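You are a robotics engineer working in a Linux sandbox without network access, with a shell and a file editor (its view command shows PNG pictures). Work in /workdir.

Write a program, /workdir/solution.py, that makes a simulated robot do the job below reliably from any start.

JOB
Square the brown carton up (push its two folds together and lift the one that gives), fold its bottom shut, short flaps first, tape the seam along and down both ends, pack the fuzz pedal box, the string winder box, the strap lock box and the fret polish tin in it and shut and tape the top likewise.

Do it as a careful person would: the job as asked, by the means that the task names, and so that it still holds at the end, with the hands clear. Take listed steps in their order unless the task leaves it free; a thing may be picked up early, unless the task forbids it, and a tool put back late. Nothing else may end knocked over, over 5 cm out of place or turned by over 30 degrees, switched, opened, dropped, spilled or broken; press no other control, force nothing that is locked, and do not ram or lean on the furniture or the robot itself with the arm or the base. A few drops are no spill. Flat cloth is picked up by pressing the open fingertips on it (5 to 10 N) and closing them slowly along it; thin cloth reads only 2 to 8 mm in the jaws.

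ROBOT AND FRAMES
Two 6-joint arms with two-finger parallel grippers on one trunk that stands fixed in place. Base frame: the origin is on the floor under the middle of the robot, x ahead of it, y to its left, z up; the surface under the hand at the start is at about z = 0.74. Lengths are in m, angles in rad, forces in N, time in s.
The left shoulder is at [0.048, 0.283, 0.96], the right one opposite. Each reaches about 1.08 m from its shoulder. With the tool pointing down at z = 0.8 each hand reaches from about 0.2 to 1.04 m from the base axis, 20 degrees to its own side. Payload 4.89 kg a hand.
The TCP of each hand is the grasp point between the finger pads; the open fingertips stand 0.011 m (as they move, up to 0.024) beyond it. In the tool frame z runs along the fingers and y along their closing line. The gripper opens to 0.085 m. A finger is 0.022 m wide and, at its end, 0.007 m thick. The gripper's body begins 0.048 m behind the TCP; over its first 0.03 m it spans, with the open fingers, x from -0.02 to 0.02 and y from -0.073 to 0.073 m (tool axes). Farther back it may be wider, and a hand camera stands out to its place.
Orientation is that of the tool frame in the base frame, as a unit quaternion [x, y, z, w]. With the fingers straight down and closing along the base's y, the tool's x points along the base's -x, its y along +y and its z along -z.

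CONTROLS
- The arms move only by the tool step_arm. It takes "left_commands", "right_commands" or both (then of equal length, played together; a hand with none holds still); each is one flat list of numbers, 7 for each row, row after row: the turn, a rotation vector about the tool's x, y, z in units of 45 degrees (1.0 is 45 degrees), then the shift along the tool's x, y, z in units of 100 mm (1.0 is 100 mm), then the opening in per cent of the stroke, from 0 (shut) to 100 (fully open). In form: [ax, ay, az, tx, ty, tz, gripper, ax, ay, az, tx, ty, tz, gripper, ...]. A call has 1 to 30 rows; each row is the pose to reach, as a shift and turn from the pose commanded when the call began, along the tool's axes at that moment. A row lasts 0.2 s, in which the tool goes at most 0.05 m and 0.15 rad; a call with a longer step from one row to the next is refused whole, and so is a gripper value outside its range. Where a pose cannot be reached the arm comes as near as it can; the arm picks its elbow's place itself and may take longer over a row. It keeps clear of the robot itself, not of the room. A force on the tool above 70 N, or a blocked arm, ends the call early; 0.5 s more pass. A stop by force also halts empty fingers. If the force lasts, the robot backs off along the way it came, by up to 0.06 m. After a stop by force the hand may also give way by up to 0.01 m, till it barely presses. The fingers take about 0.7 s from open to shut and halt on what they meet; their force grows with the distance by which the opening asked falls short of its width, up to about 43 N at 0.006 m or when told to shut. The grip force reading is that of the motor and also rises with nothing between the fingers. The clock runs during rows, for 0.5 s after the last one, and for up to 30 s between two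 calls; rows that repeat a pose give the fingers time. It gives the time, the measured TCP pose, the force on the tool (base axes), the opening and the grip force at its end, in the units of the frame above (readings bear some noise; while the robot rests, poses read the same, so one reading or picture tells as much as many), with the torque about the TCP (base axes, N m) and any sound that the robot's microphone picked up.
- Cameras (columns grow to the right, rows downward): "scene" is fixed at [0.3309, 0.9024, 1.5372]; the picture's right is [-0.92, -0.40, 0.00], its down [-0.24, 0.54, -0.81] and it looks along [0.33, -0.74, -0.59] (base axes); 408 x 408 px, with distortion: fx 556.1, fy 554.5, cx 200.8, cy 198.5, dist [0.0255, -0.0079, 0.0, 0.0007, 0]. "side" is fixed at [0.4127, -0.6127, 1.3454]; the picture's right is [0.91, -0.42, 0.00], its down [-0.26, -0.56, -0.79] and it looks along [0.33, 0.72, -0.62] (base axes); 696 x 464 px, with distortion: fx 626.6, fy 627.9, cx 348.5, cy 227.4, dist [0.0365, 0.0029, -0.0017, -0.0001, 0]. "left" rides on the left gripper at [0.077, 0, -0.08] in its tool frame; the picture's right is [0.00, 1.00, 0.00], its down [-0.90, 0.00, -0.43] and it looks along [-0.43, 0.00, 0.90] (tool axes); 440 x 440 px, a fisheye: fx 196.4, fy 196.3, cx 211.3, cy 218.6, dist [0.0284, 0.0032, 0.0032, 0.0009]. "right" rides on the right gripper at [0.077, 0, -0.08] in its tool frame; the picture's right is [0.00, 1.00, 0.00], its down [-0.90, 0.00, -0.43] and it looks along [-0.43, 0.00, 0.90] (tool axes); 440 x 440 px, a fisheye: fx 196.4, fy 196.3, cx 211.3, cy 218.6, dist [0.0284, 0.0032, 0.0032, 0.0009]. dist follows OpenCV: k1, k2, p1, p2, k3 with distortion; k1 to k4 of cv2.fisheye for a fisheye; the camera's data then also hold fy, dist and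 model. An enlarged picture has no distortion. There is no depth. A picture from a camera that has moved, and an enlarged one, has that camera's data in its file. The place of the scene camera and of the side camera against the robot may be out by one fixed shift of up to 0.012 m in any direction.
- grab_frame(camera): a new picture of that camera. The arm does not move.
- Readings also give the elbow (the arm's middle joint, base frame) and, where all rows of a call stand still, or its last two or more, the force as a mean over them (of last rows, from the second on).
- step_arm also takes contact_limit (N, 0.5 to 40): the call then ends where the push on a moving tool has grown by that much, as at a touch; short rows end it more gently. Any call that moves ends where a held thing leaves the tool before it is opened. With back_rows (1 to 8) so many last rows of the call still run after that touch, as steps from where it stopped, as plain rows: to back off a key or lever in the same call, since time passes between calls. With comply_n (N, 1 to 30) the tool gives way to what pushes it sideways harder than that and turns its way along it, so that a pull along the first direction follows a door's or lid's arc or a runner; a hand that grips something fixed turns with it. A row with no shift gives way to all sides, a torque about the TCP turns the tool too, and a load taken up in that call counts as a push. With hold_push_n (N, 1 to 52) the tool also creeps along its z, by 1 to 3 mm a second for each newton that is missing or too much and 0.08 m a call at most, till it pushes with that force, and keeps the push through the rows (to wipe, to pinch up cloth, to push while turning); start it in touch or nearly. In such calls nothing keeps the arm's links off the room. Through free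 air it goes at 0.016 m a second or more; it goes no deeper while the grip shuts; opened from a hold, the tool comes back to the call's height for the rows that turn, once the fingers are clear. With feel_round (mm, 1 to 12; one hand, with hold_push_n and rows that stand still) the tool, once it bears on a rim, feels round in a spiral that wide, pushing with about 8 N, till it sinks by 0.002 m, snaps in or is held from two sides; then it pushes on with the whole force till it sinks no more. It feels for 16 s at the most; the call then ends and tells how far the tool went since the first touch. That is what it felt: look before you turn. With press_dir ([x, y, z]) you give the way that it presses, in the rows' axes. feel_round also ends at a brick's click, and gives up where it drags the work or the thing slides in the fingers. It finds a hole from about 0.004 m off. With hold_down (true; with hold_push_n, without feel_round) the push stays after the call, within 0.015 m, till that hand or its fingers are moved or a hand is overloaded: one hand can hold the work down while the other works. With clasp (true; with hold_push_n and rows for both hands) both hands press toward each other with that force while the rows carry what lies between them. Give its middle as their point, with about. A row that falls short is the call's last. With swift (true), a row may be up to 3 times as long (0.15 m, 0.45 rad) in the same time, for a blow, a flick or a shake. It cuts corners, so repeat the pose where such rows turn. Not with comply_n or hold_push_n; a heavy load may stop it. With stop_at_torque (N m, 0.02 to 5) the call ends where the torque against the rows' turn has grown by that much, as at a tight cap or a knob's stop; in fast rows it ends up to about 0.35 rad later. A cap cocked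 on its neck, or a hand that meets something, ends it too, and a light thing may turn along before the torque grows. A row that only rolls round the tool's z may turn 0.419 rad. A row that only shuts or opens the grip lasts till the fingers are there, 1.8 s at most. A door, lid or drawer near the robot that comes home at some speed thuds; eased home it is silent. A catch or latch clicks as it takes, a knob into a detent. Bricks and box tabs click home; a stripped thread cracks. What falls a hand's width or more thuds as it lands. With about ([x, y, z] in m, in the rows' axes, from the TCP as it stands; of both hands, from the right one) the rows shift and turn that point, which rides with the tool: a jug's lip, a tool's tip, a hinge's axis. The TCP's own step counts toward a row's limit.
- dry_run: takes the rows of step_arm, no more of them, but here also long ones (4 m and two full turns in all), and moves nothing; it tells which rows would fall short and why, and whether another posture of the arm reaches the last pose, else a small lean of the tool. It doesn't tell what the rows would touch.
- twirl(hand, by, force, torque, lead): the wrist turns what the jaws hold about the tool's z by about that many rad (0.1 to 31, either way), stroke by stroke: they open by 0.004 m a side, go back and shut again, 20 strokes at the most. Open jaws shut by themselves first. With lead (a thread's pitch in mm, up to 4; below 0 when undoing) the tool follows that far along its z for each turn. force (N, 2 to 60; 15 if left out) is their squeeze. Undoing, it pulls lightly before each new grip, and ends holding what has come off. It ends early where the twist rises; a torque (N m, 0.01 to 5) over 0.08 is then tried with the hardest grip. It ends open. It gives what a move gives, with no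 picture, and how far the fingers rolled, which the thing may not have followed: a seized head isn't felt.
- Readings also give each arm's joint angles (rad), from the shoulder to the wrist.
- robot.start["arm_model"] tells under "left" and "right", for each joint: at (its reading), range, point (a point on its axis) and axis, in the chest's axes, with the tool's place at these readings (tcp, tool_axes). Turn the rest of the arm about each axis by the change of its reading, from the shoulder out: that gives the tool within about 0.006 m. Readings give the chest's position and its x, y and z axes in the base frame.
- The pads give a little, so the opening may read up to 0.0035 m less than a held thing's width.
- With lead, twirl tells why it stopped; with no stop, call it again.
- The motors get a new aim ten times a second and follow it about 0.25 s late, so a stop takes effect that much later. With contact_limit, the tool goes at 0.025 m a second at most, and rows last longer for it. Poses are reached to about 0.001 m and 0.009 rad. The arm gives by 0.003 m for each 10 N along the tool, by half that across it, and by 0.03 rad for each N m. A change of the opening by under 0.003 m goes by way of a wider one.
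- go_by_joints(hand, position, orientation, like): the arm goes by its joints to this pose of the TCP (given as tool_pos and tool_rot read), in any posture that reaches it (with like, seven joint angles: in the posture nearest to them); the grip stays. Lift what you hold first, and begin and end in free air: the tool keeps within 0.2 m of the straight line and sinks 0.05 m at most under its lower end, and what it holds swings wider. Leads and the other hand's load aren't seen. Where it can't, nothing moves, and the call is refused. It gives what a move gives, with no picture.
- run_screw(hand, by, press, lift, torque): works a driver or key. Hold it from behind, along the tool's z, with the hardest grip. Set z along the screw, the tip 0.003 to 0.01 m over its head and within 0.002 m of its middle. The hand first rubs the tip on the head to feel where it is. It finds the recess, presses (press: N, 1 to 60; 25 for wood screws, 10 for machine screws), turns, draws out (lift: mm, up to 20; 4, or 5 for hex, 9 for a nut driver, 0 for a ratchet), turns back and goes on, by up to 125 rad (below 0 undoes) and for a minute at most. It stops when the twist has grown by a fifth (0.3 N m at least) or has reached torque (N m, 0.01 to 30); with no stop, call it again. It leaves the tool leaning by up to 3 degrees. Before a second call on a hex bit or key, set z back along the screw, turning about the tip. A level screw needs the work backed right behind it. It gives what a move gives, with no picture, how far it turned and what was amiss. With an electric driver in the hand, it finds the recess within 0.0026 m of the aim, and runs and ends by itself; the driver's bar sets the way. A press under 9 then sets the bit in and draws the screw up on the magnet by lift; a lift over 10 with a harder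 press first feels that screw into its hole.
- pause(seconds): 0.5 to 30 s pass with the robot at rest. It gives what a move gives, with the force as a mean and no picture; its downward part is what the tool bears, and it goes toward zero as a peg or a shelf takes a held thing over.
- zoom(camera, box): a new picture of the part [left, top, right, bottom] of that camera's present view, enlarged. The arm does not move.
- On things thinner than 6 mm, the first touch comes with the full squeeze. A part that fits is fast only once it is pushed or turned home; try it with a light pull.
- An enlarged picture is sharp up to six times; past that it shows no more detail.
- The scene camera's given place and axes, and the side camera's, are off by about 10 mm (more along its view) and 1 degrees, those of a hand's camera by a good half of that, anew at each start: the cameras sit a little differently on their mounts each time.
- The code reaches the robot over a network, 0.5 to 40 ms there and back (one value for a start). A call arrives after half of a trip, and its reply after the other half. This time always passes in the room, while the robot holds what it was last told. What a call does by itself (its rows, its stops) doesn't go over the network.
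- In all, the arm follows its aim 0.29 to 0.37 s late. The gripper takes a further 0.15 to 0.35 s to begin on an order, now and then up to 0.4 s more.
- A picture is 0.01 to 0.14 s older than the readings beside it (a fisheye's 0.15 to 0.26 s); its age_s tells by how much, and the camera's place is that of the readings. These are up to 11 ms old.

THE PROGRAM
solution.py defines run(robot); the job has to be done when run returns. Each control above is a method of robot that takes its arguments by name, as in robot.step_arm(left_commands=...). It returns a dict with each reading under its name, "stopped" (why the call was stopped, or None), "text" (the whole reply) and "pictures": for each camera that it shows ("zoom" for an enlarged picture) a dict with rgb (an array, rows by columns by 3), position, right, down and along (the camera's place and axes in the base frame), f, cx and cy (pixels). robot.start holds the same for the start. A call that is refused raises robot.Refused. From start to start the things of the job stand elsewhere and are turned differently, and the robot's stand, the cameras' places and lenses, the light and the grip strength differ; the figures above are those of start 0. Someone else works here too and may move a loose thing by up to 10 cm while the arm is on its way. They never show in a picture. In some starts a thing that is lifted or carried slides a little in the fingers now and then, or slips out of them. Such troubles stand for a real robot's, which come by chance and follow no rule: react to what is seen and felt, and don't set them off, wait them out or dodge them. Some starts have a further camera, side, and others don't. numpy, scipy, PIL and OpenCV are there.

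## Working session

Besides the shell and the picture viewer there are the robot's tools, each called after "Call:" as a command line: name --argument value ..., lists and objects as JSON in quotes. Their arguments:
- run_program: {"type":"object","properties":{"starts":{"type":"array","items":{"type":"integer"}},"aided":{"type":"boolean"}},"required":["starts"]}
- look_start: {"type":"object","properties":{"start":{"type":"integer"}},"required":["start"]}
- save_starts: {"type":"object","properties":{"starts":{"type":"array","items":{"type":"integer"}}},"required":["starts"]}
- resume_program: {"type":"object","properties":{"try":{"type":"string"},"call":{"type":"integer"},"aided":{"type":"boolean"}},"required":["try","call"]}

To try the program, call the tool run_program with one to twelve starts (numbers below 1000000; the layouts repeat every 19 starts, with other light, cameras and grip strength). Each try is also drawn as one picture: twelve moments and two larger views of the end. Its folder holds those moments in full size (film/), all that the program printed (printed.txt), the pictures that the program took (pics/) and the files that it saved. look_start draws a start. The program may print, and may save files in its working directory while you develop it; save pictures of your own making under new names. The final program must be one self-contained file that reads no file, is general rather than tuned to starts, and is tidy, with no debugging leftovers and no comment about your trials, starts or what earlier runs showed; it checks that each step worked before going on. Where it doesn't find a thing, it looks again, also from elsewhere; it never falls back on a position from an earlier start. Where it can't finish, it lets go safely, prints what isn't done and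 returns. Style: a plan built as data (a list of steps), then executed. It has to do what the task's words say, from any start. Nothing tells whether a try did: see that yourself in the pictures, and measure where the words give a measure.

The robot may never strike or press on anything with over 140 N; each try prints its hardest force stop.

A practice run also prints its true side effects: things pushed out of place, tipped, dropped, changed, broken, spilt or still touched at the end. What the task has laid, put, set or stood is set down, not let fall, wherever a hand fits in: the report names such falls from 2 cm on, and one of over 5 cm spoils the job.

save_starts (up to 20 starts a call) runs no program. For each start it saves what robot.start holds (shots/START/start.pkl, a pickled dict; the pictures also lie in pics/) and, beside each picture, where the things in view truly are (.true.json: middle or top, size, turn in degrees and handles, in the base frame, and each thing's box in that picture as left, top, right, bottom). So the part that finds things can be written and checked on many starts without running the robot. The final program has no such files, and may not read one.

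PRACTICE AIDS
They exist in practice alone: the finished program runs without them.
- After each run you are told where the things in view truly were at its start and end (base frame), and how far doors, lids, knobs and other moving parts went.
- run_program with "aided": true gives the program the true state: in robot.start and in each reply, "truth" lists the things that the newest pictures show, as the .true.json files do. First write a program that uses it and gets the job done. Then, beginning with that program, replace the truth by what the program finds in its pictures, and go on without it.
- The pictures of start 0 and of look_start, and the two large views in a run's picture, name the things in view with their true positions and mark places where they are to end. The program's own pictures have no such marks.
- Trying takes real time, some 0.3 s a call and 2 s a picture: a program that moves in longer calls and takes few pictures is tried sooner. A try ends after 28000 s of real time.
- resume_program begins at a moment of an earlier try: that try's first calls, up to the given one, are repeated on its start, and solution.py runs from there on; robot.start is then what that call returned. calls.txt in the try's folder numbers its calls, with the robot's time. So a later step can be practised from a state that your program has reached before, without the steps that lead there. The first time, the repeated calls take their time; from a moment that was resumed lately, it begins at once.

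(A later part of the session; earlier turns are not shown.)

```bash
cd /workdir; sed -n 330,800p src/d_job.py
```

```text
        raise Lost("the tape gun is not to be seen")

    def lift_gun(self):
        arms, gun = self.arms, self.find_gun()
        face_up = gun if gun[2, 2] > 0 else gun @ turn(X, 180)
        grasp = face_up @ GUN_GRASP
        if self.gun_home is None:
            self.gun_home = face_up
        self.go(right=backed(grasp, 0.07), grips={"right": 80})
        arms.ease(right=grasp)
        arms.take("right", HANDLE_WIDTH)
        self.grasp, self.handle = GUN_GRASP, self.eyes.handle_end()
        arms.must(right=raised(grasp, 0.06), speed=0.06, rest=4)
        if arms.force("right")[2] > -0.8 * GUN_WEIGHT:
            arms.must(right=grasp, speed=0.06)
            arms.fingers("right", 70)
            raise Trouble("the nose of the tape gun stayed on the bench")

    def change_sides(self):
        """Have the left hand hold the gun by its roll and turn it, so that the right one gets it from the other side."""
        arms, grasps = self.arms, (turn(X, 180) @ GUN_GRASP, GUN_GRASP)
        on_roll = shift(HUB[0], HUB[1] + 0.04, 0) @ axes(X, Z)
        between, off = shift(0.6, -0.1, 1.17) @ turn(X, 45) @ turn(Z, 25), shift(-0.1, -0.25, 0.06)
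        guns = [between @ turn(Y, 90 + 45 * np.sign(grasp[2, 2])) @ shift(-on_roll[:3, 3]) for grasp in grasps]
        lefts, rights = [gun @ on_roll for gun in guns], [gun @ grasp for gun, grasp in zip(guns, grasps)]
        arms.travel(left=shift(0, 0.1, 0) @ backed(lefts[0], 0.08), grips={"left": 100})
        arms.travel(right=[raised(arms.aim["right"], 0.19), off @ rights[0], rights[0]])
        arms.must(left=backed(lefts[0], 0.06))
        arms.ease(left=lefts[0])
        arms.take("left", ROLL_WIDTH)
        self.carried = place([self.edge + 0.15, self.lane + 0.19, BENCH + 0.105], upright(180))
        arms.fingers("right", 80)
        arms.must(right=backed(rights[0], 0.15))
        arms.travel(left=lefts[1], right=backed(rights[1], 0.15))
        arms.must(left=lefts[1], right=backed(rights[1], 0.06))
        arms.ease(right=rights[1])
        arms.take("right", HANDLE_WIDTH)
        arms.fingers("left", 100)
        arms.must(left=backed(lefts[1], 0.1))
        arms.travel(right=off @ rights[1])
        arms.travel(left=self.aside("left"))
        arms.travel(right=raised(self.gun_home @ GUN_GRASP, 0.25))

    def take_gun(self):
        """Take the gun by its handle; if it lies upside down, first lay it back the right way up."""
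        self.lift_gun()
        if self.gun[2, 2] < 0:
            self.change_sides()
            self.put_gun_back()
            self.lift_gun()

    def holds_gun(self):
        return self.arms.holding.get("right", 0) > HANDLE_WIDTH / 2

    def carry_gun(self, goal):
        """Bring the gun to a pose, turning it low over the free part of the bench to the right of the carton."""
        def low(T):
            hull = at(T @ inv(self.grasp), GUN_HULL)
            (x, y, _), z = hull.max(0), hull[:, 2].min()
            return drawn_in("right", shift(self.edge + 0.28 - x, min(0, self.carton.y - 0.15 - y), BENCH + 0.04 - z) @ T)

        start = self.arms.aim["right"]
        way = [low(T) for T in [start] + swing("right", start, goal)]
        over = drawn_in("right", raised(way[0], max(0, start[2, 3] - way[0][2, 3])))
        self.arms.must(right=[over, *way], speed=0.15, rate=0.6)
        self.arms.travel(right=goal)

    def put_gun_back(self):
        arms, grasp = self.arms, self.gun_home @ self.grasp
        self.carry_gun(raised(grasp, 0.03))
        arms.touch("right", raised(grasp, -0.008), 3)
        arms.fingers("right", 70)
        self.gun = self.gun_home
        arms.must(right=backed(arms.aim["right"], 0.07), rest=3)

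    def restore_gun(self):
        """Look where the gun lies, and fetch it back if it fell on the way."""
        self.find_gun()
        if not self.is_gun_back():
            self.take_gun()
            self.put_gun_back()
            self.find_gun()

    def is_gun_back(self):
        gone, turned = apart(self.gun, self.gun_home)
        return gone < 0.025 and turned < 0.3

    def check_grasp(self):
        """Allow for it if the gun has sagged in the fingers, which lifts the handle's end before the camera."""
        sag = (self.eyes.handle_end() - self.handle) / HANDLE_LEVER
        if DEBUG: note('sag', '%.1f' % sag, true_grasp(self))
        if sag > 1:
            self.grasp = GUN_GRASP @ turn(Y, -min(sag, 7))
        if sag > 7:
            raise Trouble("the tape gun has slid in the fingers")

    def gun_at(self, *station):
        return self.seam @ gun_on(*station) @ self.grasp

    def roll(self, station, speed=0.02, rest=0):
        """Roll the gun to a station on one face of the carton, keeping up its push."""
        facing, _, newtons = station[2:]
        self.arms.rub("right", self.gun_at(*station), self.seam[:3, :3] @ [-cos(facing), 0, -sin(facing)], newtons, speed, rest)
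        if DEBUG: note('roller', fm(at(inv(self.seam) @ self.arms.pose('right') @ inv(self.grasp), ROLLER)*1000,1))

    def settle(self, x, z, facing, lead, newtons):
        """The roller bears on the face through (x, z): take that face's place from where the roller is."""
        normal = np.array([cos(facing), 0, sin(facing)])
        contact = at(inv(self.seam) @ self.arms.pose("right") @ inv(self.grasp), ROLLER) - ROLLER_RADIUS * normal
        error = normal * ((contact - [x, 0, z]) @ normal)
        self.seam = self.seam @ shift(error)
        self.arms.aim["right"] = self.gun_at(*(contact - error)[::2], facing, lead, newtons)
        if DEBUG: note('settle', fm(error*1000,1))

    def tape(self):
        """Lay one strip up the far wall, along the seam and down the near wall, cut it and put the gun back."""
        if not self.holds_gun():
            self.take_gun()
        arms, top, gun, wall = self.arms, self.carton.top(), self.gun_at, LENGTH / 2 + CARD
        self.seam, self.unrolled = top, False
        over, on = easiest("left", [[raised(straddle(top, lean), z) for z in (0.075, 0)] for lean in (35, 45, 55)])
        self.go(left=over, grips={"left": 68})
        arms.must(left=on, speed=0.04)
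        arms.lean_on("left", 24)
        self.carry_gun(shift(-0.13 * top[:3, 1]) @ gun(wall + 0.022, -0.05, 0, 13, 0))
        self.check_grasp()
        arms.travel(right=gun(wall + 0.014, -0.05, 0, 13, 0))
        if not arms.touch("right", gun(wall - 0.012, -0.05, 0, 13, 0), 2.5):
            raise Trouble("the roller did not meet the far wall")
        self.settle(wall, 0, 0, 13, 1)
        arms.heard = ""
        self.roll((wall, -0.05, 0, 13, 6), rest=8)
        self.roll((wall, -0.012, 0, 15, 6), 0.012, 2)
        self.unrolled = "rip" in arms.heard
        arms.must(right=[gun(wall, -0.003, 0, 17, 5), gun(wall - 0.002, -0.002, 45, 18, 5), gun(wall - 0.012, 0, 90, 18, 5)],
                  speed=0.012, rate=0.2, rest=2)
        self.roll((wall - 0.012, 0, 90, 18, 8), rest=3)
        self.roll((0.05, 0, 90, 5, 8))
        self.roll((0, 0, 90, 0, 8), rest=4)
        self.settle(0, 0, 90, 0, 8)
        *way, side = easiest("left", [[shift(0, y, z) @ beside_seam(top, lean) for y, z in ((0.03, 0.04), (0, 0.012), (0, 0))]
                                      for lean in (45, 53, 61)])
        arms.must(left=shift(-0.01, 0, 0.035) @ arms.aim["left"], speed=0.05)
        arms.travel(left=[shift(-0.04, 0.1, 0.02) @ arms.aim["left"], *way], grips={"left": 0})
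        arms.must(left=side, speed=0.03)
        arms.lean_on("left", 24)
        self.roll((-0.05, 0, 90, 10, 8))
        self.roll((-0.092, 0, 90, 26, 8), 0.025, 2)
        arms.must(right=[gun(-wall - 0.003, 0, 90, 30, 5), gun(-wall - 0.003, 0, 135, 38, 2),
                         gun(-wall - 0.003, -0.002, 180, 48, 0), gun(-wall - 0.002, -0.009, 180, 56, 0)], speed=0.03, rate=0.2)
        self.roll((-wall, -0.009, 180, 56, 6), rest=8)
        self.roll((-wall, -0.056, 180, 56, 6), 0.012, 2)
        self.carton = self.carton._replace(near=90, far=90, left=90, right=90)
        arms.heard = ""
        for lead in (48, 44, 41, 38, 35, 32):
            blade = max(0, 0.0256 * cos(lead) - 0.0118 * sin(lead) - ROLLER_RADIUS)
            arms.must(right=gun(-wall - blade, -0.056, 180, lead, 3), rate=0.2, rest=2)
            if "snap" in arms.heard:
                break
        arms.must(right=[gun(-wall - 0.035, -0.056, 180, 45, 0), gun(-wall - 0.04, 0.05, 180, 30, 0)], speed=0.08)
        self.put_gun_back()
        arms.travel(left=shift(0, 0.02, 0.05) @ arms.aim["left"])

    def is_taped(self):
        """Whether tape is seen along the seam and down the near wall; glare may hide it from one place."""
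        carton = self.inspect(["left"])
        covered = self.eyes.taped(carton, self.views[0])
        if not covered.all():
            covered |= self.eyes.taped(carton, self.look_at("left", at(carton.top(), [-0.05, 0, 0]), (-0.24, 0.06, 0.2), 0.16))
        return self.unrolled and covered[:20].mean() > 0.85 and covered[20:].mean() > 0.6 and "snap" in self.arms.heard

    # ---- packing

    def find_items(self):
        """Look over the bench to the left of the carton."""
        middle, margin = np.array([self.edge + 0.2, self.lane + 0.29, BENCH]), 0.17 + 0.03 * self.attempt
        self.bring_over("left", middle, OVERLOOKS[(self.attempt + 1) % 3])
        views = [self.eyes.picture("left", [middle + [x, 0, 0]], margin) for x in (-0.09, 0.09)]
        for item in ITEMS:
            seen = self.eyes.item(item, views, middle, margin + 0.09, self.carton.solids())
            if seen:
                self.items[item.name] = seen
        if DEBUG: seen_bench(self)

    def has_seen_items(self):
        return len(self.items) == len(ITEMS)

    def find(self, item):
        """A thing as it lies on the bench, where it was last seen or on the way from there to the carton; or None."""
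        last, carton = self.items[item.name].pose[:3, 3], self.carton.base()[:3, 3]
        for share, offset, within in ((0, 0, 0.13), (0, 1, 0.2), (0.5, 2, 0.22), (1, 0, 0.28)):
            near = last + share * (carton - last)
            view = self.look_at("left", near, OVERLOOKS[offset], within)
            seen = self.eyes.item(item, [view], near, within, self.carton.solids())
            if DEBUG: seen_item(self, item, seen)
            if seen:
                self.items[item.name] = seen
                return seen
        return None

    def make_way(self, item):
        """Slide the carton to the right if the hand has no room to take a thing that lies beside it."""
        c = self.carton
        for y in c.y - np.array([0, 0.04, 0.08, 0.12]):
            grasp, _ = packing_poses(item, c._replace(y=y))
            if room_beside(c._replace(y=y), grasp) > 0.005:
                if y < c.y:
                    self.slide_to(c.x, y, 0)
                    self.inspect()
                return

    def pack(self, wanted):
        arms, item = self.arms, self.find(wanted)
        if not item:
            raise Lost("the %s is not to be seen" % wanted.name)
        self.packed.pop(item.name, None)
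        self.make_way(item)
        (grasp, way), width = packing_poses(item, self.carton), item.size[1]
        self.go(left=backed(grasp, 0.06), grips={"left": (width + 0.018) / STROKE})
        view = self.eyes.picture("left", item_solids(item, item.pose), 0.1)
        again = self.eyes.item(item, [view], item.pose[:3, 3], 0.15, self.carton.solids())
        if DEBUG: seen_item(self, item, again)
        if again and apart(again.pose, item.pose)[0] > 0.007:
            self.items[item.name] = again
            raise Trouble("the %s has been moved" % item.name)
        arms.ease(left=grasp)
        arms.take("left", width)
        self.carried = grasp
        arms.must(left=raised(grasp, 0.05), speed=0.08)
        self.packed[item.name] = item._replace(pose=self.carton.base() @ shift(item.x, KNUCKLES * sin(item.tilt), 0))
        self.go(left=way[0])
        arms.ease(left=way[1:3], limit=5)
        if self.attempt < 2:        # the last time, it is set down on whatever lies in its place
            arms.ease(left=way[3])
        arms.touch("left", raised(way[-1], -0.02), 2)
        arms.fingers("left", (width + 0.006) / STROKE)
        self.withdraw(way, item.tilt)

    def withdraw(self, way, tilt):
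        """Take the empty hand out of the carton; if that hangs on it, go back and stand the hand up a little."""
        arms, low = self.arms, self.arms.aim["left"]
        for less in (0, 4, 8):
            loose = shift(low[:3, 3]) @ turn(self.carton.base()[:3, 0], -np.sign(tilt) * less) @ shift(-low[:3, 3]) @ low
            arms.must(left=[low, loose, raised(loose, 0.03)], speed=0.05, rest=5)
            if arms.force("left")[2] > -0.9:
                return arms.must(left=way[1::-1], speed=0.07)
        arms.must(left=low, speed=0.05)
        raise Lost("the left hand does not come free of the carton")

    def is_packed(self, item):
        """Whether a thing is seen in the carton; or, as glare may hide it, went in and is nowhere on the bench."""
        middle, row = at(self.inspect(["left"]).base(), [item.x / 2, 0, 0]), np.sign(item.tilt)
        for offset in ((-0.02, -0.02 * row, 0.35), (-2 * item.x, -0.03 * row, 0.35), (-0.02, -0.1 * row, 0.35)):
            view = self.look_at("left", middle, offset, 0.14)
            inside = self.eyes.item(item, [view], middle, 0.12, packed=True)
            if DEBUG: seen_item(self, item, inside, 'inside')
            if inside and (np.abs(at(inv(self.carton.base()), inside.pose[:3, 3])[:2]) < [LENGTH / 2, WIDTH / 2]).all():
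                self.packed[item.name] = inside
                return True
        if item.name not in self.packed or self.find(item):
            return False
        print("The %s is not seen in the carton, but went there and is nowhere on the bench." % item.name)
        return True

    def push_aside(self, item):
        """Push a packed thing to the wall on its side with shut fingertips, to make room beside it."""
        arms, floor, item, side = self.arms, self.carton.floor(), self.packed[item.name], np.sign(item.tilt)
        (x, y, _), (_, width, height) = at(inv(floor), item.pose[:3, 3]), item.size
        start, end, low = side * y - width / 2 - 0.02, WIDTH / 2 - width - 0.011, height - 0.014
        marks = ((0, 0.17), (0, 0.08), (start, height + 0.015), (start, low), (end, low), (end - 0.004, height + 0.015))
        way = easiest("left", [[floor @ shift(x, side * y, z) @ turn(X, np.degrees(side * y / KNUCKLES))
                                @ place([off, 0, 0], attitude, [0, 0, tip(0)]) for y, z in marks]
                               for _, attitude, off in reaching_in(item)])
        self.go(left=way[0], grips={"left": 0})
        arms.must(left=way[1:3], speed=0.07, rest=2)
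        arms.ease(left=way[3:5], rest=2)
        arms.must(left=[way[5], way[1], way[0]], speed=0.07)

    def is_aside(self, item):
        """Whether it lies along its wall. If it will not go there, the next thing is set on it."""
        if not self.is_packed(item):
            raise Lost("the %s is no longer in the carton" % item.name)
        item = self.packed[item.name]
        y = at(inv(self.carton.base()), item.pose[:3, 3])[1]
        return np.sign(item.tilt) * y > (WIDTH - item.size[1]) / 2 - 0.008 or self.attempt > 0


def reaching_in(item):
    """Ways for the left hand to get to an item's place, its camera toward the carton's middle.

    Each is a lean, the attitude, and how far beyond the item's middle the fingers keep so as to clear the near flap.
    """
    if item.x > 0:
        return [(lean, upright(180, lean), 0) for lean in (12, 18, 24)]
    return [(lean, upright(0, lean, 180), max(0, -0.043 + 0.14 * sin(lean) - item.x)) for lean in (0, 5)[:2 - item.round]]


def packing_poses(item, carton):
    """Where the left hand takes an item, and the way on which it lowers it into its corner.

    The knuckles only just fit between the long flaps, so the hand keeps them in the middle
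    and tilts to bring the item to its side. An item that lies far off is taken a little askew.
    """
    length, width, height = item.size
    floor = carton.floor()
    tips = max(0.009, height - 0.02)
    tilted = floor @ shift(item.x, (tips + KNUCKLES) * sin(item.tilt), 0.01 + width / 2 * abs(sin(item.tilt))) @ turn(X, item.tilt)
    options = []
    for (lean, attitude, off), roll, pitch in product(reaching_in(item), (0, -11, 11), (0, -12, 12, -24, 24)):
        hold = place([off, 0, tips + 0.011 * sin(lean)], attitude, [0, 0, tip(55)])
        askew = shift(off, 0, tips) @ turn(X, roll) @ turn(Y, pitch) @ shift(-off, 0, -tips) @ hold
        way = [floor @ shift(item.x, 0, z) @ hold for z in (0.18, 0.08)]
        way += [raised(tilted @ hold, z + length / 2 * sin(abs(pitch))) for z in (0.035, 0)]
        for yaw in range(0, 360, 20 if item.round else 180):
            grasp = item.pose @ turn(Z, yaw) @ shift(0, 0, 0.02 * sin(abs(roll))) @ askew
            poses = [grasp, backed(grasp, 0.06)] + way
            cramped = min(room_beside(carton, T) for T in poses[:2]) < 0.005
            options.append((cramped, 1.5 * abs(roll) + abs(pitch) + lean / 3, poses))
    grasp, _, *way = easiest("left", [poses for *_, poses in sorted(options, key=lambda option: option[:2])])
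    return grasp, way


# ---------------------------------------------------------------- the plan: (what, step, check, arguments...)

def shutting(end):
    return [
        ("turn the carton for taping its " + end, Job.set_for_taping, Job.is_in_place),
        ("fold the far short flap of the " + end, Job.fold_short, Job.is_folded, "far"),
        ("fold the near short flap of the " + end, Job.fold_short, Job.is_folded, "near"),
        ("fold the long flaps of the " + end, Job.fold_long, Job.are_long_flaps_in),
        ("take the tape gun for the " + end, Job.take_gun, Job.holds_gun),
        ("tape the " + end, Job.tape, Job.is_taped),
        ("have the tape gun back in its place after the " + end, Job.restore_gun, Job.is_gun_back),
    ]


def packing(first, beside):
    return [
        ("pack the " + first.name, Job.pack, Job.is_packed, first),
        ("make room beside the " + first.name, Job.push_aside, Job.is_aside, first),
        ("pack the " + beside.name, Job.pack, Job.is_packed, beside),
    ]


PLAN = [
    ("find the carton and the tape gun", Job.survey, Job.has_seen_bench),
    ("see how the cameras sit", Job.calibrate, Job.is_calibrated),
    ("slide the flat carton into the clear", Job.draw_clear, Job.is_in_place),
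    ("push its folds together and lift the one that gives", Job.part_layers, Job.is_parted),
    ("square the carton up", Job.raise_walls, Job.is_square),
    ("stand it bottom up", Job.tip_over, Job.stands_on, "flaps"),
    *shutting("bottom"),
    ("tip the carton on its end", Job.tip_over, Job.stands_on, "end"),
    ("tip it on its bottom", Job.tip_over, Job.stands_on, "bottom"),
    ("find the things to pack", Job.find_items, Job.has_seen_items),
    ("slide the carton toward them", Job.set_for_packing, Job.is_in_place),
    *packing(*ITEMS[:2]),
    *packing(*ITEMS[2:]),
    *shutting("top"),
]


def carry_out(job, what, step, check, *args):
    """Do a step till its check says that it worked, three times at the most."""
    for job.attempt in range(3):
        try:
            step(job, *args)
        except (Trouble, job.arms.robot.Refused) as trouble:
            print("%s: %s" % (what, trouble))
            job.let_go()
        if check(job, *args):
            return
    raise Trouble("it did not work in three goes")


def run(robot):
    job = Job(robot)
    for k, entry in enumerate(PLAN):
        try:
            carry_out(job, *entry)
        except (Trouble, Lost, robot.Refused) as trouble:
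            print("Stopped at '%s': %s." % (entry[0], trouble))
            print("Not done: " + "; ".join(what for what, *_ in PLAN[k:]) + ".")
            break
    else:
        print("The carton is packed, shut and taped.")
    try:
        job.let_go()
    except (Trouble, robot.Refused) as trouble:
        print("The hands could not be drawn clear: %s." % trouble)
```

```bash
cd /workdir; cat src/a_base.py; cat src/b_model.py
```

```text
"""Square up a flat carton, shut and tape its bottom, pack it, shut and tape its top."""
import re
from collections import namedtuple
from itertools import product

import cv2
import numpy as np
from scipy.optimize import least_squares
from scipy.spatial.transform import Rotation

X, Y, Z = np.eye(3)
HANDS = ("left", "right")
SIDE = {"left": 1, "right": -1}
BENCH = 0.74
STROKE = 0.00085        # m of opening for each per cent
KNUCKLES = 0.11         # m from the fingertips back to where the gripper is widest


class Trouble(Exception):
    """A step did not come out as it should; it may be tried again."""


class Lost(Exception):
    """A thing of the job is nowhere to be seen."""


# ---------------------------------------------------------------- poses (4 x 4, angles in degrees)

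def sin(deg):
    return np.sin(np.radians(deg))


def cos(deg):
    return np.cos(np.radians(deg))


def unit(v):
    return np.asarray(v, float) / np.linalg.norm(v)


def wrap(deg, period=360):
    return (deg + period / 2) % period - period / 2


def shift(*v):
    T = np.eye(4)
    T[:3, 3] = np.hstack(v)
    return T


def turn(axis, deg):
    T = np.eye(4)
    T[:3, :3] = cv2.Rodrigues(unit(axis) * np.radians(deg))[0]
    return T


def axes(x, y):
    T = np.eye(4)
    T[:3, :3] = np.column_stack([x, y, np.cross(x, y)])
    return T


def on_bench(x, y, yaw):
    return shift(x, y, BENCH) @ turn(Z, yaw)


def at(T, p):
    return np.asarray(p, float) @ T[:3, :3].T + T[:3, 3]


def inv(T):
    return np.linalg.inv(T)


def raised(T, by):
    return shift(0, 0, by) @ T


def backed(T, by):
    return T @ shift(0, 0, -by)


def azimuth(v):
    return np.degrees(np.arctan2(v[1], v[0]))


def yaw_of(T):
    return azimuth(T[:3, 0])


def rotvec(T):
    return Rotation.from_matrix(T[:3, :3]).as_rotvec()


def blend(A, B, s):
    T = shift(A[:3, 3] * (1 - s) + B[:3, 3] * s)
    T[:3, :3] = A[:3, :3] @ cv2.Rodrigues(rotvec(inv(A) @ B) * s)[0]
    return T


def apart(A, B):
    """Distance (m) and angle (rad) between two poses."""
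    D = inv(A) @ B
    return np.linalg.norm(D[:3, 3]), np.linalg.norm(rotvec(D))


def upright(camera, lean=0, toward=None):
    """Fingers down, the camera at that azimuth; then the hand's top leans toward another."""
    toward = camera if toward is None else toward
    return turn([-sin(toward), cos(toward), 0], lean) @ turn(Z, camera) @ axes(X, -Y)


def tip(grip):
    """How far the fingertips stand beyond the TCP at this opening (per cent)."""
    return np.interp(grip, [0, 20, 40, 60, 80, 100], [.024, .0237, .0225, .020, .0163, .011])


def place(point, attitude, local=(0, 0, 0)):
    """The pose with this attitude whose point `local` lies at `point`."""
    return shift(point) @ attitude @ shift(-np.asarray(local, float))


# ---------------------------------------------------------------- the arms' reach

JOINT_RANGE = np.array([[-2.967, 2.967], [-1.658, 1.955], [-1, 2.76],
                        [-1.152, 4.765], [0.15, 2.967], [-3.054, 3.054]])


def shoulder(hand):
    return np.array([0.06, 0.42 * SIDE[hand], 0.96])


def joints(hand, T):
    """The joint angles for a TCP pose, and the reach (m) that is left."""
    s, along = SIDE[hand], T[:3, 2]
    wrist = T[:3, 3] - 0.242 * along - shoulder(hand)
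    heading = np.arctan2(wrist[1], wrist[0]) + s * np.arcsin(min(1, 0.134 / np.hypot(*wrist[:2])))
    ahead = np.array([np.cos(heading), np.sin(heading), 0])
    across = np.cross(Z, ahead)
    link = unit(np.cross(along, across))
    a, b = (wrist - 0.1 * link) @ ahead, (wrist - 0.1 * link)[2]
    elbow = np.arccos(np.clip((a * a + b * b - .425 ** 2 - .392 ** 2) / (2 * .425 * .392), -1, 1))
    lift = np.arctan2(a, b) - np.arctan2(.392 * np.sin(elbow), .425 + .392 * np.cos(elbow))
    pitch = (lift + elbow + np.pi / 2 - np.arctan2(link @ ahead, link[2]) + 1.335) % (2 * np.pi) - 1.335
    bend = np.arccos(np.clip(-s * along @ across, -1, 1))
    roll = -s * np.arctan2(link @ T[:3, 1], -link @ T[:3, 0])
    return np.array([-s * heading, lift, elbow, pitch, bend, roll]), 0.8168 - np.hypot(a, b)


def slack(hand, T):
    """Reach (m) left at a pose; a joint's room counts 0.1 m to the radian. Below 0: out of reach."""
    q, reach = joints(hand, T)
    return min(reach, 0.1 * np.minimum(q - JOINT_RANGE[:, 0], JOINT_RANGE[:, 1] - q).min())


def drawn_in(hand, T):
    """The pose, moved level toward the shoulder as far as it takes to be in reach."""
    inward = unit((shoulder(hand) - T[:3, 3]) * [1, 1, 0])
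    for gone in np.arange(0, 0.4, 0.01):
        if joints(hand, shift(inward * gone) @ T)[1] > 0.012:
            break
    return shift(inward * gone) @ T


def easiest(hand, options):
    """Of several lists of poses, the first that is well in reach, else the least bad."""
    return max(options, key=lambda poses: min(0.012, *(slack(hand, T) for T in poses)))


def swing(hand, A, B):
    """Poses from A to B that roll the wrist the way round that its range allows."""
    pivot = np.cross(A[:3, 2], B[:3, 2]) + [1e-9, 0, 0]
    tilt = np.degrees(np.arctan2(np.linalg.norm(pivot), A[:3, 2] @ B[:3, 2]))
    short = yaw_of(inv(turn(pivot, tilt) @ A) @ B)
    wanted = np.degrees(joints(hand, B)[0][5] - joints(hand, A)[0][5]) * -SIDE[hand]
    roll = min((short, short - 360, short + 360), key=lambda r: abs(r - wanted))
    return [shift(blend(A, B, s)[:3, 3]) @ turn(pivot, tilt * s) @ shift(-A[:3, 3]) @ A @ turn(Z, roll * s)
            for s in np.linspace(0, 1, 7)[1:]]


# ---------------------------------------------------------------- moving

class Arms:
    """Moves both hands through poses in the base frame and keeps their latest readings."""

    def __init__(self, robot):
        self.robot = robot
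        self.reply = robot.start
        self.heard = ""
        self.holding = {}           # the width of what a hand carries
        self.aim = {h: self.pose(h) for h in HANDS}
        self.grip = {h: min(100.0, self.gap(h) / STROKE) for h in HANDS}

    def pose(self, hand):
        T = shift(self.reply[hand + "_tool_pos"])
        T[:3, :3] = Rotation.from_quat(self.reply[hand + "_tool_rot"]).as_matrix()
        return T

    def force(self, hand):
        return np.array(self.reply.get(hand + "_mean force", self.reply[hand + "_ft_force"]))

    def gap(self, hand):
        return self.reply[hand + "_finger_gap"]

    def play(self, rows, **options):
        """Send rows of (pose, opening) for each hand. False if they were cut short."""
        commands = {}
        for h in rows:
            steps = [(inv(self.aim[h]) @ T, grip) for T, grip in rows[h][:30]]
            commands[h + "_commands"] = [float(v) for D, grip in steps
                                         for v in (*rotvec(D) / (np.pi / 4), *D[:3, 3] * 10, grip)]
        self.reply = self.robot.step_arm(**commands, **options)
        text, stopped = self.reply["text"], self.reply["stopped"]
        self.heard += " ".join(line for line in text.split("\n") if line.startswith("heard"))
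        missed = 0
        for h in rows:
            self.aim[h], self.grip[h] = rows[h][:30][-1]
            off = apart(self.aim[h], self.pose(h))[0] if "short by" in text else 0
            if stopped or off > 0.005:
                self.aim[h] = self.pose(h)
            missed = max(missed, off)
        parted = re.search(r"row (\d+) \((\w+) hand\): the held thing left", text)
        for h, width in self.holding.items():
            if self.gap(h) < width - 0.012 or parted and parted[2] == h:
                del self.holding[h]
                raise Trouble("what the %s hand held slipped out" % h)
        if not parted and (stopped or missed > 0.012):
            return False
        left_over = {h: r[int(parted[1]) - 1 if parted else 30:] for h, r in rows.items()}
        if not all(left_over.values()):
            return True
        if (parted or missed > 0.005) and not self.move(**{h: r[0][0] for h, r in left_over.items()}):
            return False
        return self.play(left_over, **options)

    def move(self, left=None, right=None, grips=None, speed=0.1, rate=0.5, rest=0, **options):
        """Go through a pose or a list of poses with either hand or both (m/s, rad/s)."""
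        grips = grips or {}
        ways = {}
        for h, way in zip(HANDS, (left, right)):
            if way is not None or h in grips:
                way = [self.aim[h]] if way is None else [way] if isinstance(way, np.ndarray) else list(way)
                ways[h] = [self.aim[h]] + way
        rows = {h: [] for h in ways}
        for k in range(1, max(map(len, ways.values()))):
            legs = {h: (w[min(k - 1, len(w) - 1)], w[min(k, len(w) - 1)]) for h, w in ways.items()}
            need = max(max(d / speed, a / rate) for d, a in (apart(*leg) for leg in legs.values()))
            n = max(1, int(np.ceil(need / 0.2 - 1e-6)))
            for h in ways:
                rows[h] += [(blend(*legs[h], (i + 1) / n), grips.get(h, self.grip[h])) for i in range(n)]
        return self.play({h: r + r[-1:] * rest for h, r in rows.items()}, **options)

    def must(self, *args, **options):
        if not self.move(*args, **options):
            raise Trouble("a move was cut short: %s" % (self.reply["stopped"] or "out of reach"))

    def travel(self, left=None, right=None, grips=None):
        """Go through free air, and take the poses reached there as the new aims."""
        ways = {}
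        for h, goals in zip(HANDS, (left, right)):
            if goals is not None:
                stops = [self.aim[h]] + ([goals] if isinstance(goals, np.ndarray) else list(goals))
                ways[h] = [T for A, B in zip(stops, stops[1:]) for T in swing(h, A, B)]
        self.must(**ways, grips=grips, speed=0.2, rate=0.7, rest=2)
        for h in ways:
            self.aim[h] = self.pose(h)

    def nudge(self, hand, *offset, **options):
        return self.move(**{hand: shift(*offset) @ self.aim[hand]}, **options)

    def touch(self, hand, goal, limit=3):
        """Creep toward a pose. True if something was met on the way."""
        return not self.move(**{hand: goal}, speed=0.012, contact_limit=limit) and bool(self.reply["stopped"])

    def ease(self, *args, limit=9, **options):
        """Go where nothing should be in the way, gently enough to stop if something is."""
        self.must(*args, speed=0.025, contact_limit=limit, **options)

    def rub(self, hand, poses, way, newtons, speed=0.02, rest=0, **options):
        """Go through the poses while pushing that way. The aim leaves out how far the arm crept to do so."""
        self.must(**{hand: poses}, speed=speed, rate=0.25, rest=rest, hold_push_n=newtons,
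                  press_dir=[float(v) for v in unit(way) @ self.aim[hand][:3, :3]], **options)

    def lean_on(self, hand, newtons):
        """Press down, and keep pressing till the hand is moved again."""
        height = self.aim[hand][2, 3]
        self.rub(hand, self.aim[hand], -Z, newtons, rest=12, hold_down=True)
        if self.pose(hand)[2, 3] < height - 0.018:
            raise Trouble("the %s hand found nothing firm to press on" % hand)

    def fingers(self, hand, grip):
        self.holding.pop(hand, None)
        self.move(grips={hand: grip}, rest=5)

    def take(self, hand, width):
        """Shut the fingers on a thing of that width."""
        self.fingers(hand, 0)
        if abs(self.gap(hand) - width) > 0.006:
            self.fingers(hand, min(100, (width + 0.03) / STROKE))
            raise Trouble("the %s hand did not get hold" % hand)
        self.holding[hand] = self.gap(hand)

# ---------------------------------------------------------------- the things of the job

LENGTH, WIDTH, CARD = 0.200, 0.140, 0.0035      # the carton inside, and the card's thickness
FLAP = 0.071
HINGE = {"near": 0.0465, "far": 0.0465, "left": 0.0505, "right": 0.0505}    # from the walls' middle
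LYING = axes(Y, -Z)                             # the tube on its side, bottom end toward the robot


def block(T, half):
    """The corners of a box."""
    return at(T, np.array(list(product((-1, 1), repeat=3))) * half)


def disc(T, radius):
    return at(T, [(radius * cos(a), radius * sin(a), 0) for a in range(0, 360, 15)])


class Carton(namedtuple("Carton", "stance x y yaw skew near far left right", defaults=[0.0] * 5)):
    """How the carton stands, how far it is out of square, and how far its upper flaps are folded in.

    It rests on its "side" (flat at a skew of 90), on its open "flaps", on an "end" or on its "bottom".
    """

    def base(self):
        return on_bench(self.x, self.y, self.yaw)

    def frame(self):
        """The middle of the walls; x runs along the seam and z toward the upper flaps."""
        if self.stance == "side":
            return self.base() @ shift(0, -WIDTH / 2 * sin(self.skew), CARD + WIDTH / 2 * cos(self.skew)) @ LYING
        if self.stance == "end":
            return self.base() @ shift(0, 0, LENGTH / 2 + CARD) @ turn(Y, -90) @ turn(Z, self.skew)
        return self.base() @ shift(0, 0, HINGE["left"] + (FLAP if self.stance == "flaps" else CARD / 2))

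    def top(self):
        """The middle of the outer face of the upper flaps, once they are shut."""
        return self.frame() @ shift(0, 0, HINGE["left"] + CARD / 2)

    def floor(self):
        return self.base() @ shift(0, 0, 2 * CARD)

    def wall(self, name):
        """The middle of a wall, with x outward."""
        s = 1 if name in ("far", "left") else -1
        if name in ("near", "far"):
            middle, heading = s * LENGTH / 2 * X, 90 - 90 * s - self.skew
        else:
            middle, heading = s * WIDTH / 2 * np.array([sin(self.skew), cos(self.skew), 0]), 90 * s
        return self.frame() @ shift(middle) @ turn(Z, heading) @ shift(CARD / 2, 0, 0)

    def crease(self, name):
        return self.wall(name) @ shift(0, 0, HINGE[name])

    def panels(self):
        """Walls and flaps as (pose, half sizes)."""
        under = 0 if self.stance in ("side", "flaps") else 90
        out = []
        for name, hinge in HINGE.items():
            F = self.wall(name)
            half = (WIDTH if name in ("near", "far") else LENGTH) / 2
            out.append((F, np.array([CARD / 2, half, hinge])))
            for end, fold in ((1, getattr(self, name)), (-1, under)):
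                leaf = shift(0, 0, end * hinge) @ turn(Y, -end * fold) @ shift(0, 0, end * FLAP / 2)
                out.append((F @ leaf, np.array([CARD / 2, half - 0.003, FLAP / 2])))
        return out

    def solids(self):
        return [block(panel, half - 0.0005) for panel, half in self.panels()]

    def height(self):
        return {"side": WIDTH * cos(self.skew) + 0.01, "flaps": 0.243, "end": 0.207, "bottom": 0.174}[self.stance]


# The colour is (hue, its leeway, least saturation, least brightness of its top against card's).
# Each thing has its place in the carton: `x` along the seam, and to the left or (below 0) the right
# by a tilt of the hand, as great as its width allows.
Item = namedtuple("Item", "name size round colour x tilt pose", defaults=[None])
ITEMS = (
    Item("fuzz pedal box", (0.105, 0.055, 0.042), False, (275, 25, 0.2, 0.55), 0.040, 10),
    Item("string winder box", (0.100, 0.040, 0.030), False, (215, 20, 0.35, 0.55), 0.042, -17),
    Item("strap lock box", (0.070, 0.046, 0.026), False, (22, 13, 0.65, 0.8), -0.054, -19),
    Item("fret polish tin", (0.051, 0.051, 0.030), True, (135, 35, 0.25, 0.55), -0.045, 14),
)


def ways_to_lie(item):
    """An item as it lies flat and, if it is a box, on its side."""
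    length, width, height = item.size
    return [item] + [item._replace(size=(length, height, width))] * (not item.round)


def item_solids(item, lying, top_only=False):
    """Its coloured parts: all of a box; of a tin, the label on the lid and the body under the lid's rim."""
    top, half = lying @ shift(0, 0, item.size[2]), np.array(item.size) / 2 * [1, 1, not top_only]
    if not item.round:
        return [block(top @ shift(0, 0, -half[2]), half)]
    body = np.vstack([disc(lying @ shift(0, 0, z), half[0] - 0.001) for z in (0, item.size[2] - 0.011)])
    return [disc(top, half[0] - 0.003)] + [body] * (not top_only)


# The gun's frame lies in its handle, with x toward the roller and z up as it rests on the bench.
GUN_HALF, HANDLE_WIDTH, ROLL_WIDTH = 0.029, 0.022, 0.048
GUN_WEIGHT = 4.1                                    # N
HUB, HUB_RADIUS = np.array([0.134, 0.026, 0.02]), 0.037
HANDLE_END, PLATE_EDGE = -0.057, 0.042              # x and y
HANDLE_LEVER = 2.2      # the handle's end swings so many degrees before the camera for each that the gun pivots
ROLLER, ROLLER_RADIUS = np.array([0.235, -0.0335, 0.0]), 0.012
GUN_GIVE = np.array([0.00035, 0.0016, 0.0016])      # m per N at the roller
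GUN_GRASP = shift(0.03, 0, 0.002) @ turn(Y, -45) @ axes(-X, Y)
GUN_HULL = np.vstack([disc(shift(x, y, z), radius) for z in (-GUN_HALF, GUN_HALF)
                      for x, y, radius in ((HANDLE_END + 0.011, 0, 0.011), (*HUB[:2], 0.056), (0.228, -0.023, 0.023))])


def gun_solids(gun):
    """Its red parts: the handle and the face of the hub, of which the plate hides most if it lies upside down."""
    hub, handle_front = disc(shift(HUB), HUB_RADIUS), 0.069
    if gun[2, 2] < -0.5:
        hub, handle_front = hub[hub[:, 1] > PLATE_EDGE] * [1, 1, -1], 0.055
    handle = block(shift((handle_front + HANDLE_END) / 2, 0, 0), [(handle_front - HANDLE_END) / 2, HANDLE_WIDTH / 2, 0.014])
    return [at(gun, handle), at(gun, hub)]


def gun_on(x, z, facing, lead, newtons):
    """The gun, heading for -x with its handle leading by `lead`, and its roller bearing on (x, 0, z).

    The surface there faces that far up from +x. The pose allows for how the arm gives to the push.
    """
    normal, attitude = np.array([cos(facing), 0, sin(facing)]), turn(Y, -lead) @ axes(-Z, X)
    give = at(attitude, GUN_GIVE * (newtons * normal @ attitude[:3, :3]))
    return place([x, 0, z] + ROLLER_RADIUS * normal - give, attitude, ROLLER)


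# ---------------------------------------------------------------- where the hands take hold

# Balls that make up a hand, as (x, y, z, radius) in its frame: fingers, knuckles, body and camera.
HAND = np.array([(0, -0.035, 0.005, 0.015), (0, 0.035, 0.005, 0.015), (0, -0.055, -0.08, 0.02), (0, 0.055, -0.08, 0.02),
                 (0, 0, -0.11, 0.053), (0.079, 0, -0.097, 0.022)])


def room_beside(carton, T):
    """How far a hand keeps from the open carton."""
    half = np.array([LENGTH / 2 + CARD, WIDTH / 2 + CARD, carton.height()])
    beyond = np.abs(at(inv(carton.base()) @ T, HAND[:, :3])) - half
    return (np.linalg.norm(np.maximum(beyond, 0), axis=1) - HAND[:, 3]).min()


def fold_stop(flat, lean, squeeze):
    """Left hand: the fingertips' edge behind the left fold, their heels just off the bench."""
    return flat @ place([0, LENGTH / 2 - squeeze, 0.022 * sin(lean)], upright(90, lean), [-0.011, 0, tip(40)])


def fold_lift(flat, opened, squeeze, height=0.0):
    """Right hand: the fingertips' edge in the right fold, which takes it up along its arc."""
    y, z = -LENGTH / 2 - WIDTH * cos(opened) + squeeze, 0.004 + height + WIDTH * sin(opened)
    return flat @ place([0, y, z], upright(-90, 12), [-0.011, 0, tip(30)])


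def fold_push(flat, opened, squeeze):
    """Right hand: the fingers' sides on the raised fold, leaning over it so as to keep the carton down."""
    lean = np.interp(opened, [30, 85, 97, 115], [0, 42, 42, 56])
    reach, proud = WIDTH - squeeze, CARD * max(sin(lean), sin(opened - lean))
    y, z = -LENGTH / 2 - reach * cos(opened) - proud * cos(lean), CARD + reach * sin(opened) + proud * sin(lean)
    return flat @ place([0, y, z], upright(-90, lean, 90), [-0.011, 0, tip(30) - 0.008])


def clasp(hand, half, lean, squeeze):
    """Two fingertips on a side wall, in a frame between the walls with y through them."""
    s = SIDE[hand]
    return place([0, s * (half - squeeze), 0], turn(Y, -58) @ upright(90 * s, lean), [-0.011, 0, tip(60)])


def straddle(top, lean):
    """Left hand: a fingertip on each long flap, toward the near end."""
    return top @ place([-0.06, 0, 0], upright(180, lean), [0.011, 0, tip(68)])


def beside_seam(top, lean):
    """Left hand: shut fingertips on the left flap, clear of the tape."""
    return top @ place([0, 0.058, 0], upright(105, lean), [0.011, 0, tip(0)])


def riding(crease, fold, attitude, hold, by_edge):
    """Shut fingertips that take a flap along, and end on its face `hold` from the crease.

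    Taking it by its edge presses the carton down, which keeps it from sliding away.
    """
    along, out = np.array([-sin(fold), 0, cos(fold)]), np.array([cos(fold), 0, sin(fold)])
    slope = attitude[:3, 2] @ along
    if by_edge and slope < 0:
        press = np.interp(-slope, [0.2, 0.7], [0, 0.004])
        return crease @ place(along * (FLAP - press) + out * CARD / 2 * sin(fold), attitude, [0, 0, tip(0)])
    corner = min(product((-0.011, 0.011), (-0.007, 0.007), [tip(0)]), key=lambda c: attitude[:3, :3] @ c @ out)
    radius = np.interp(slope, [0, 0.5], [FLAP - 0.011, hold])
    return crease @ place(along * radius + out * CARD / 2, attitude, [corner[0], 0, tip(0)])
```

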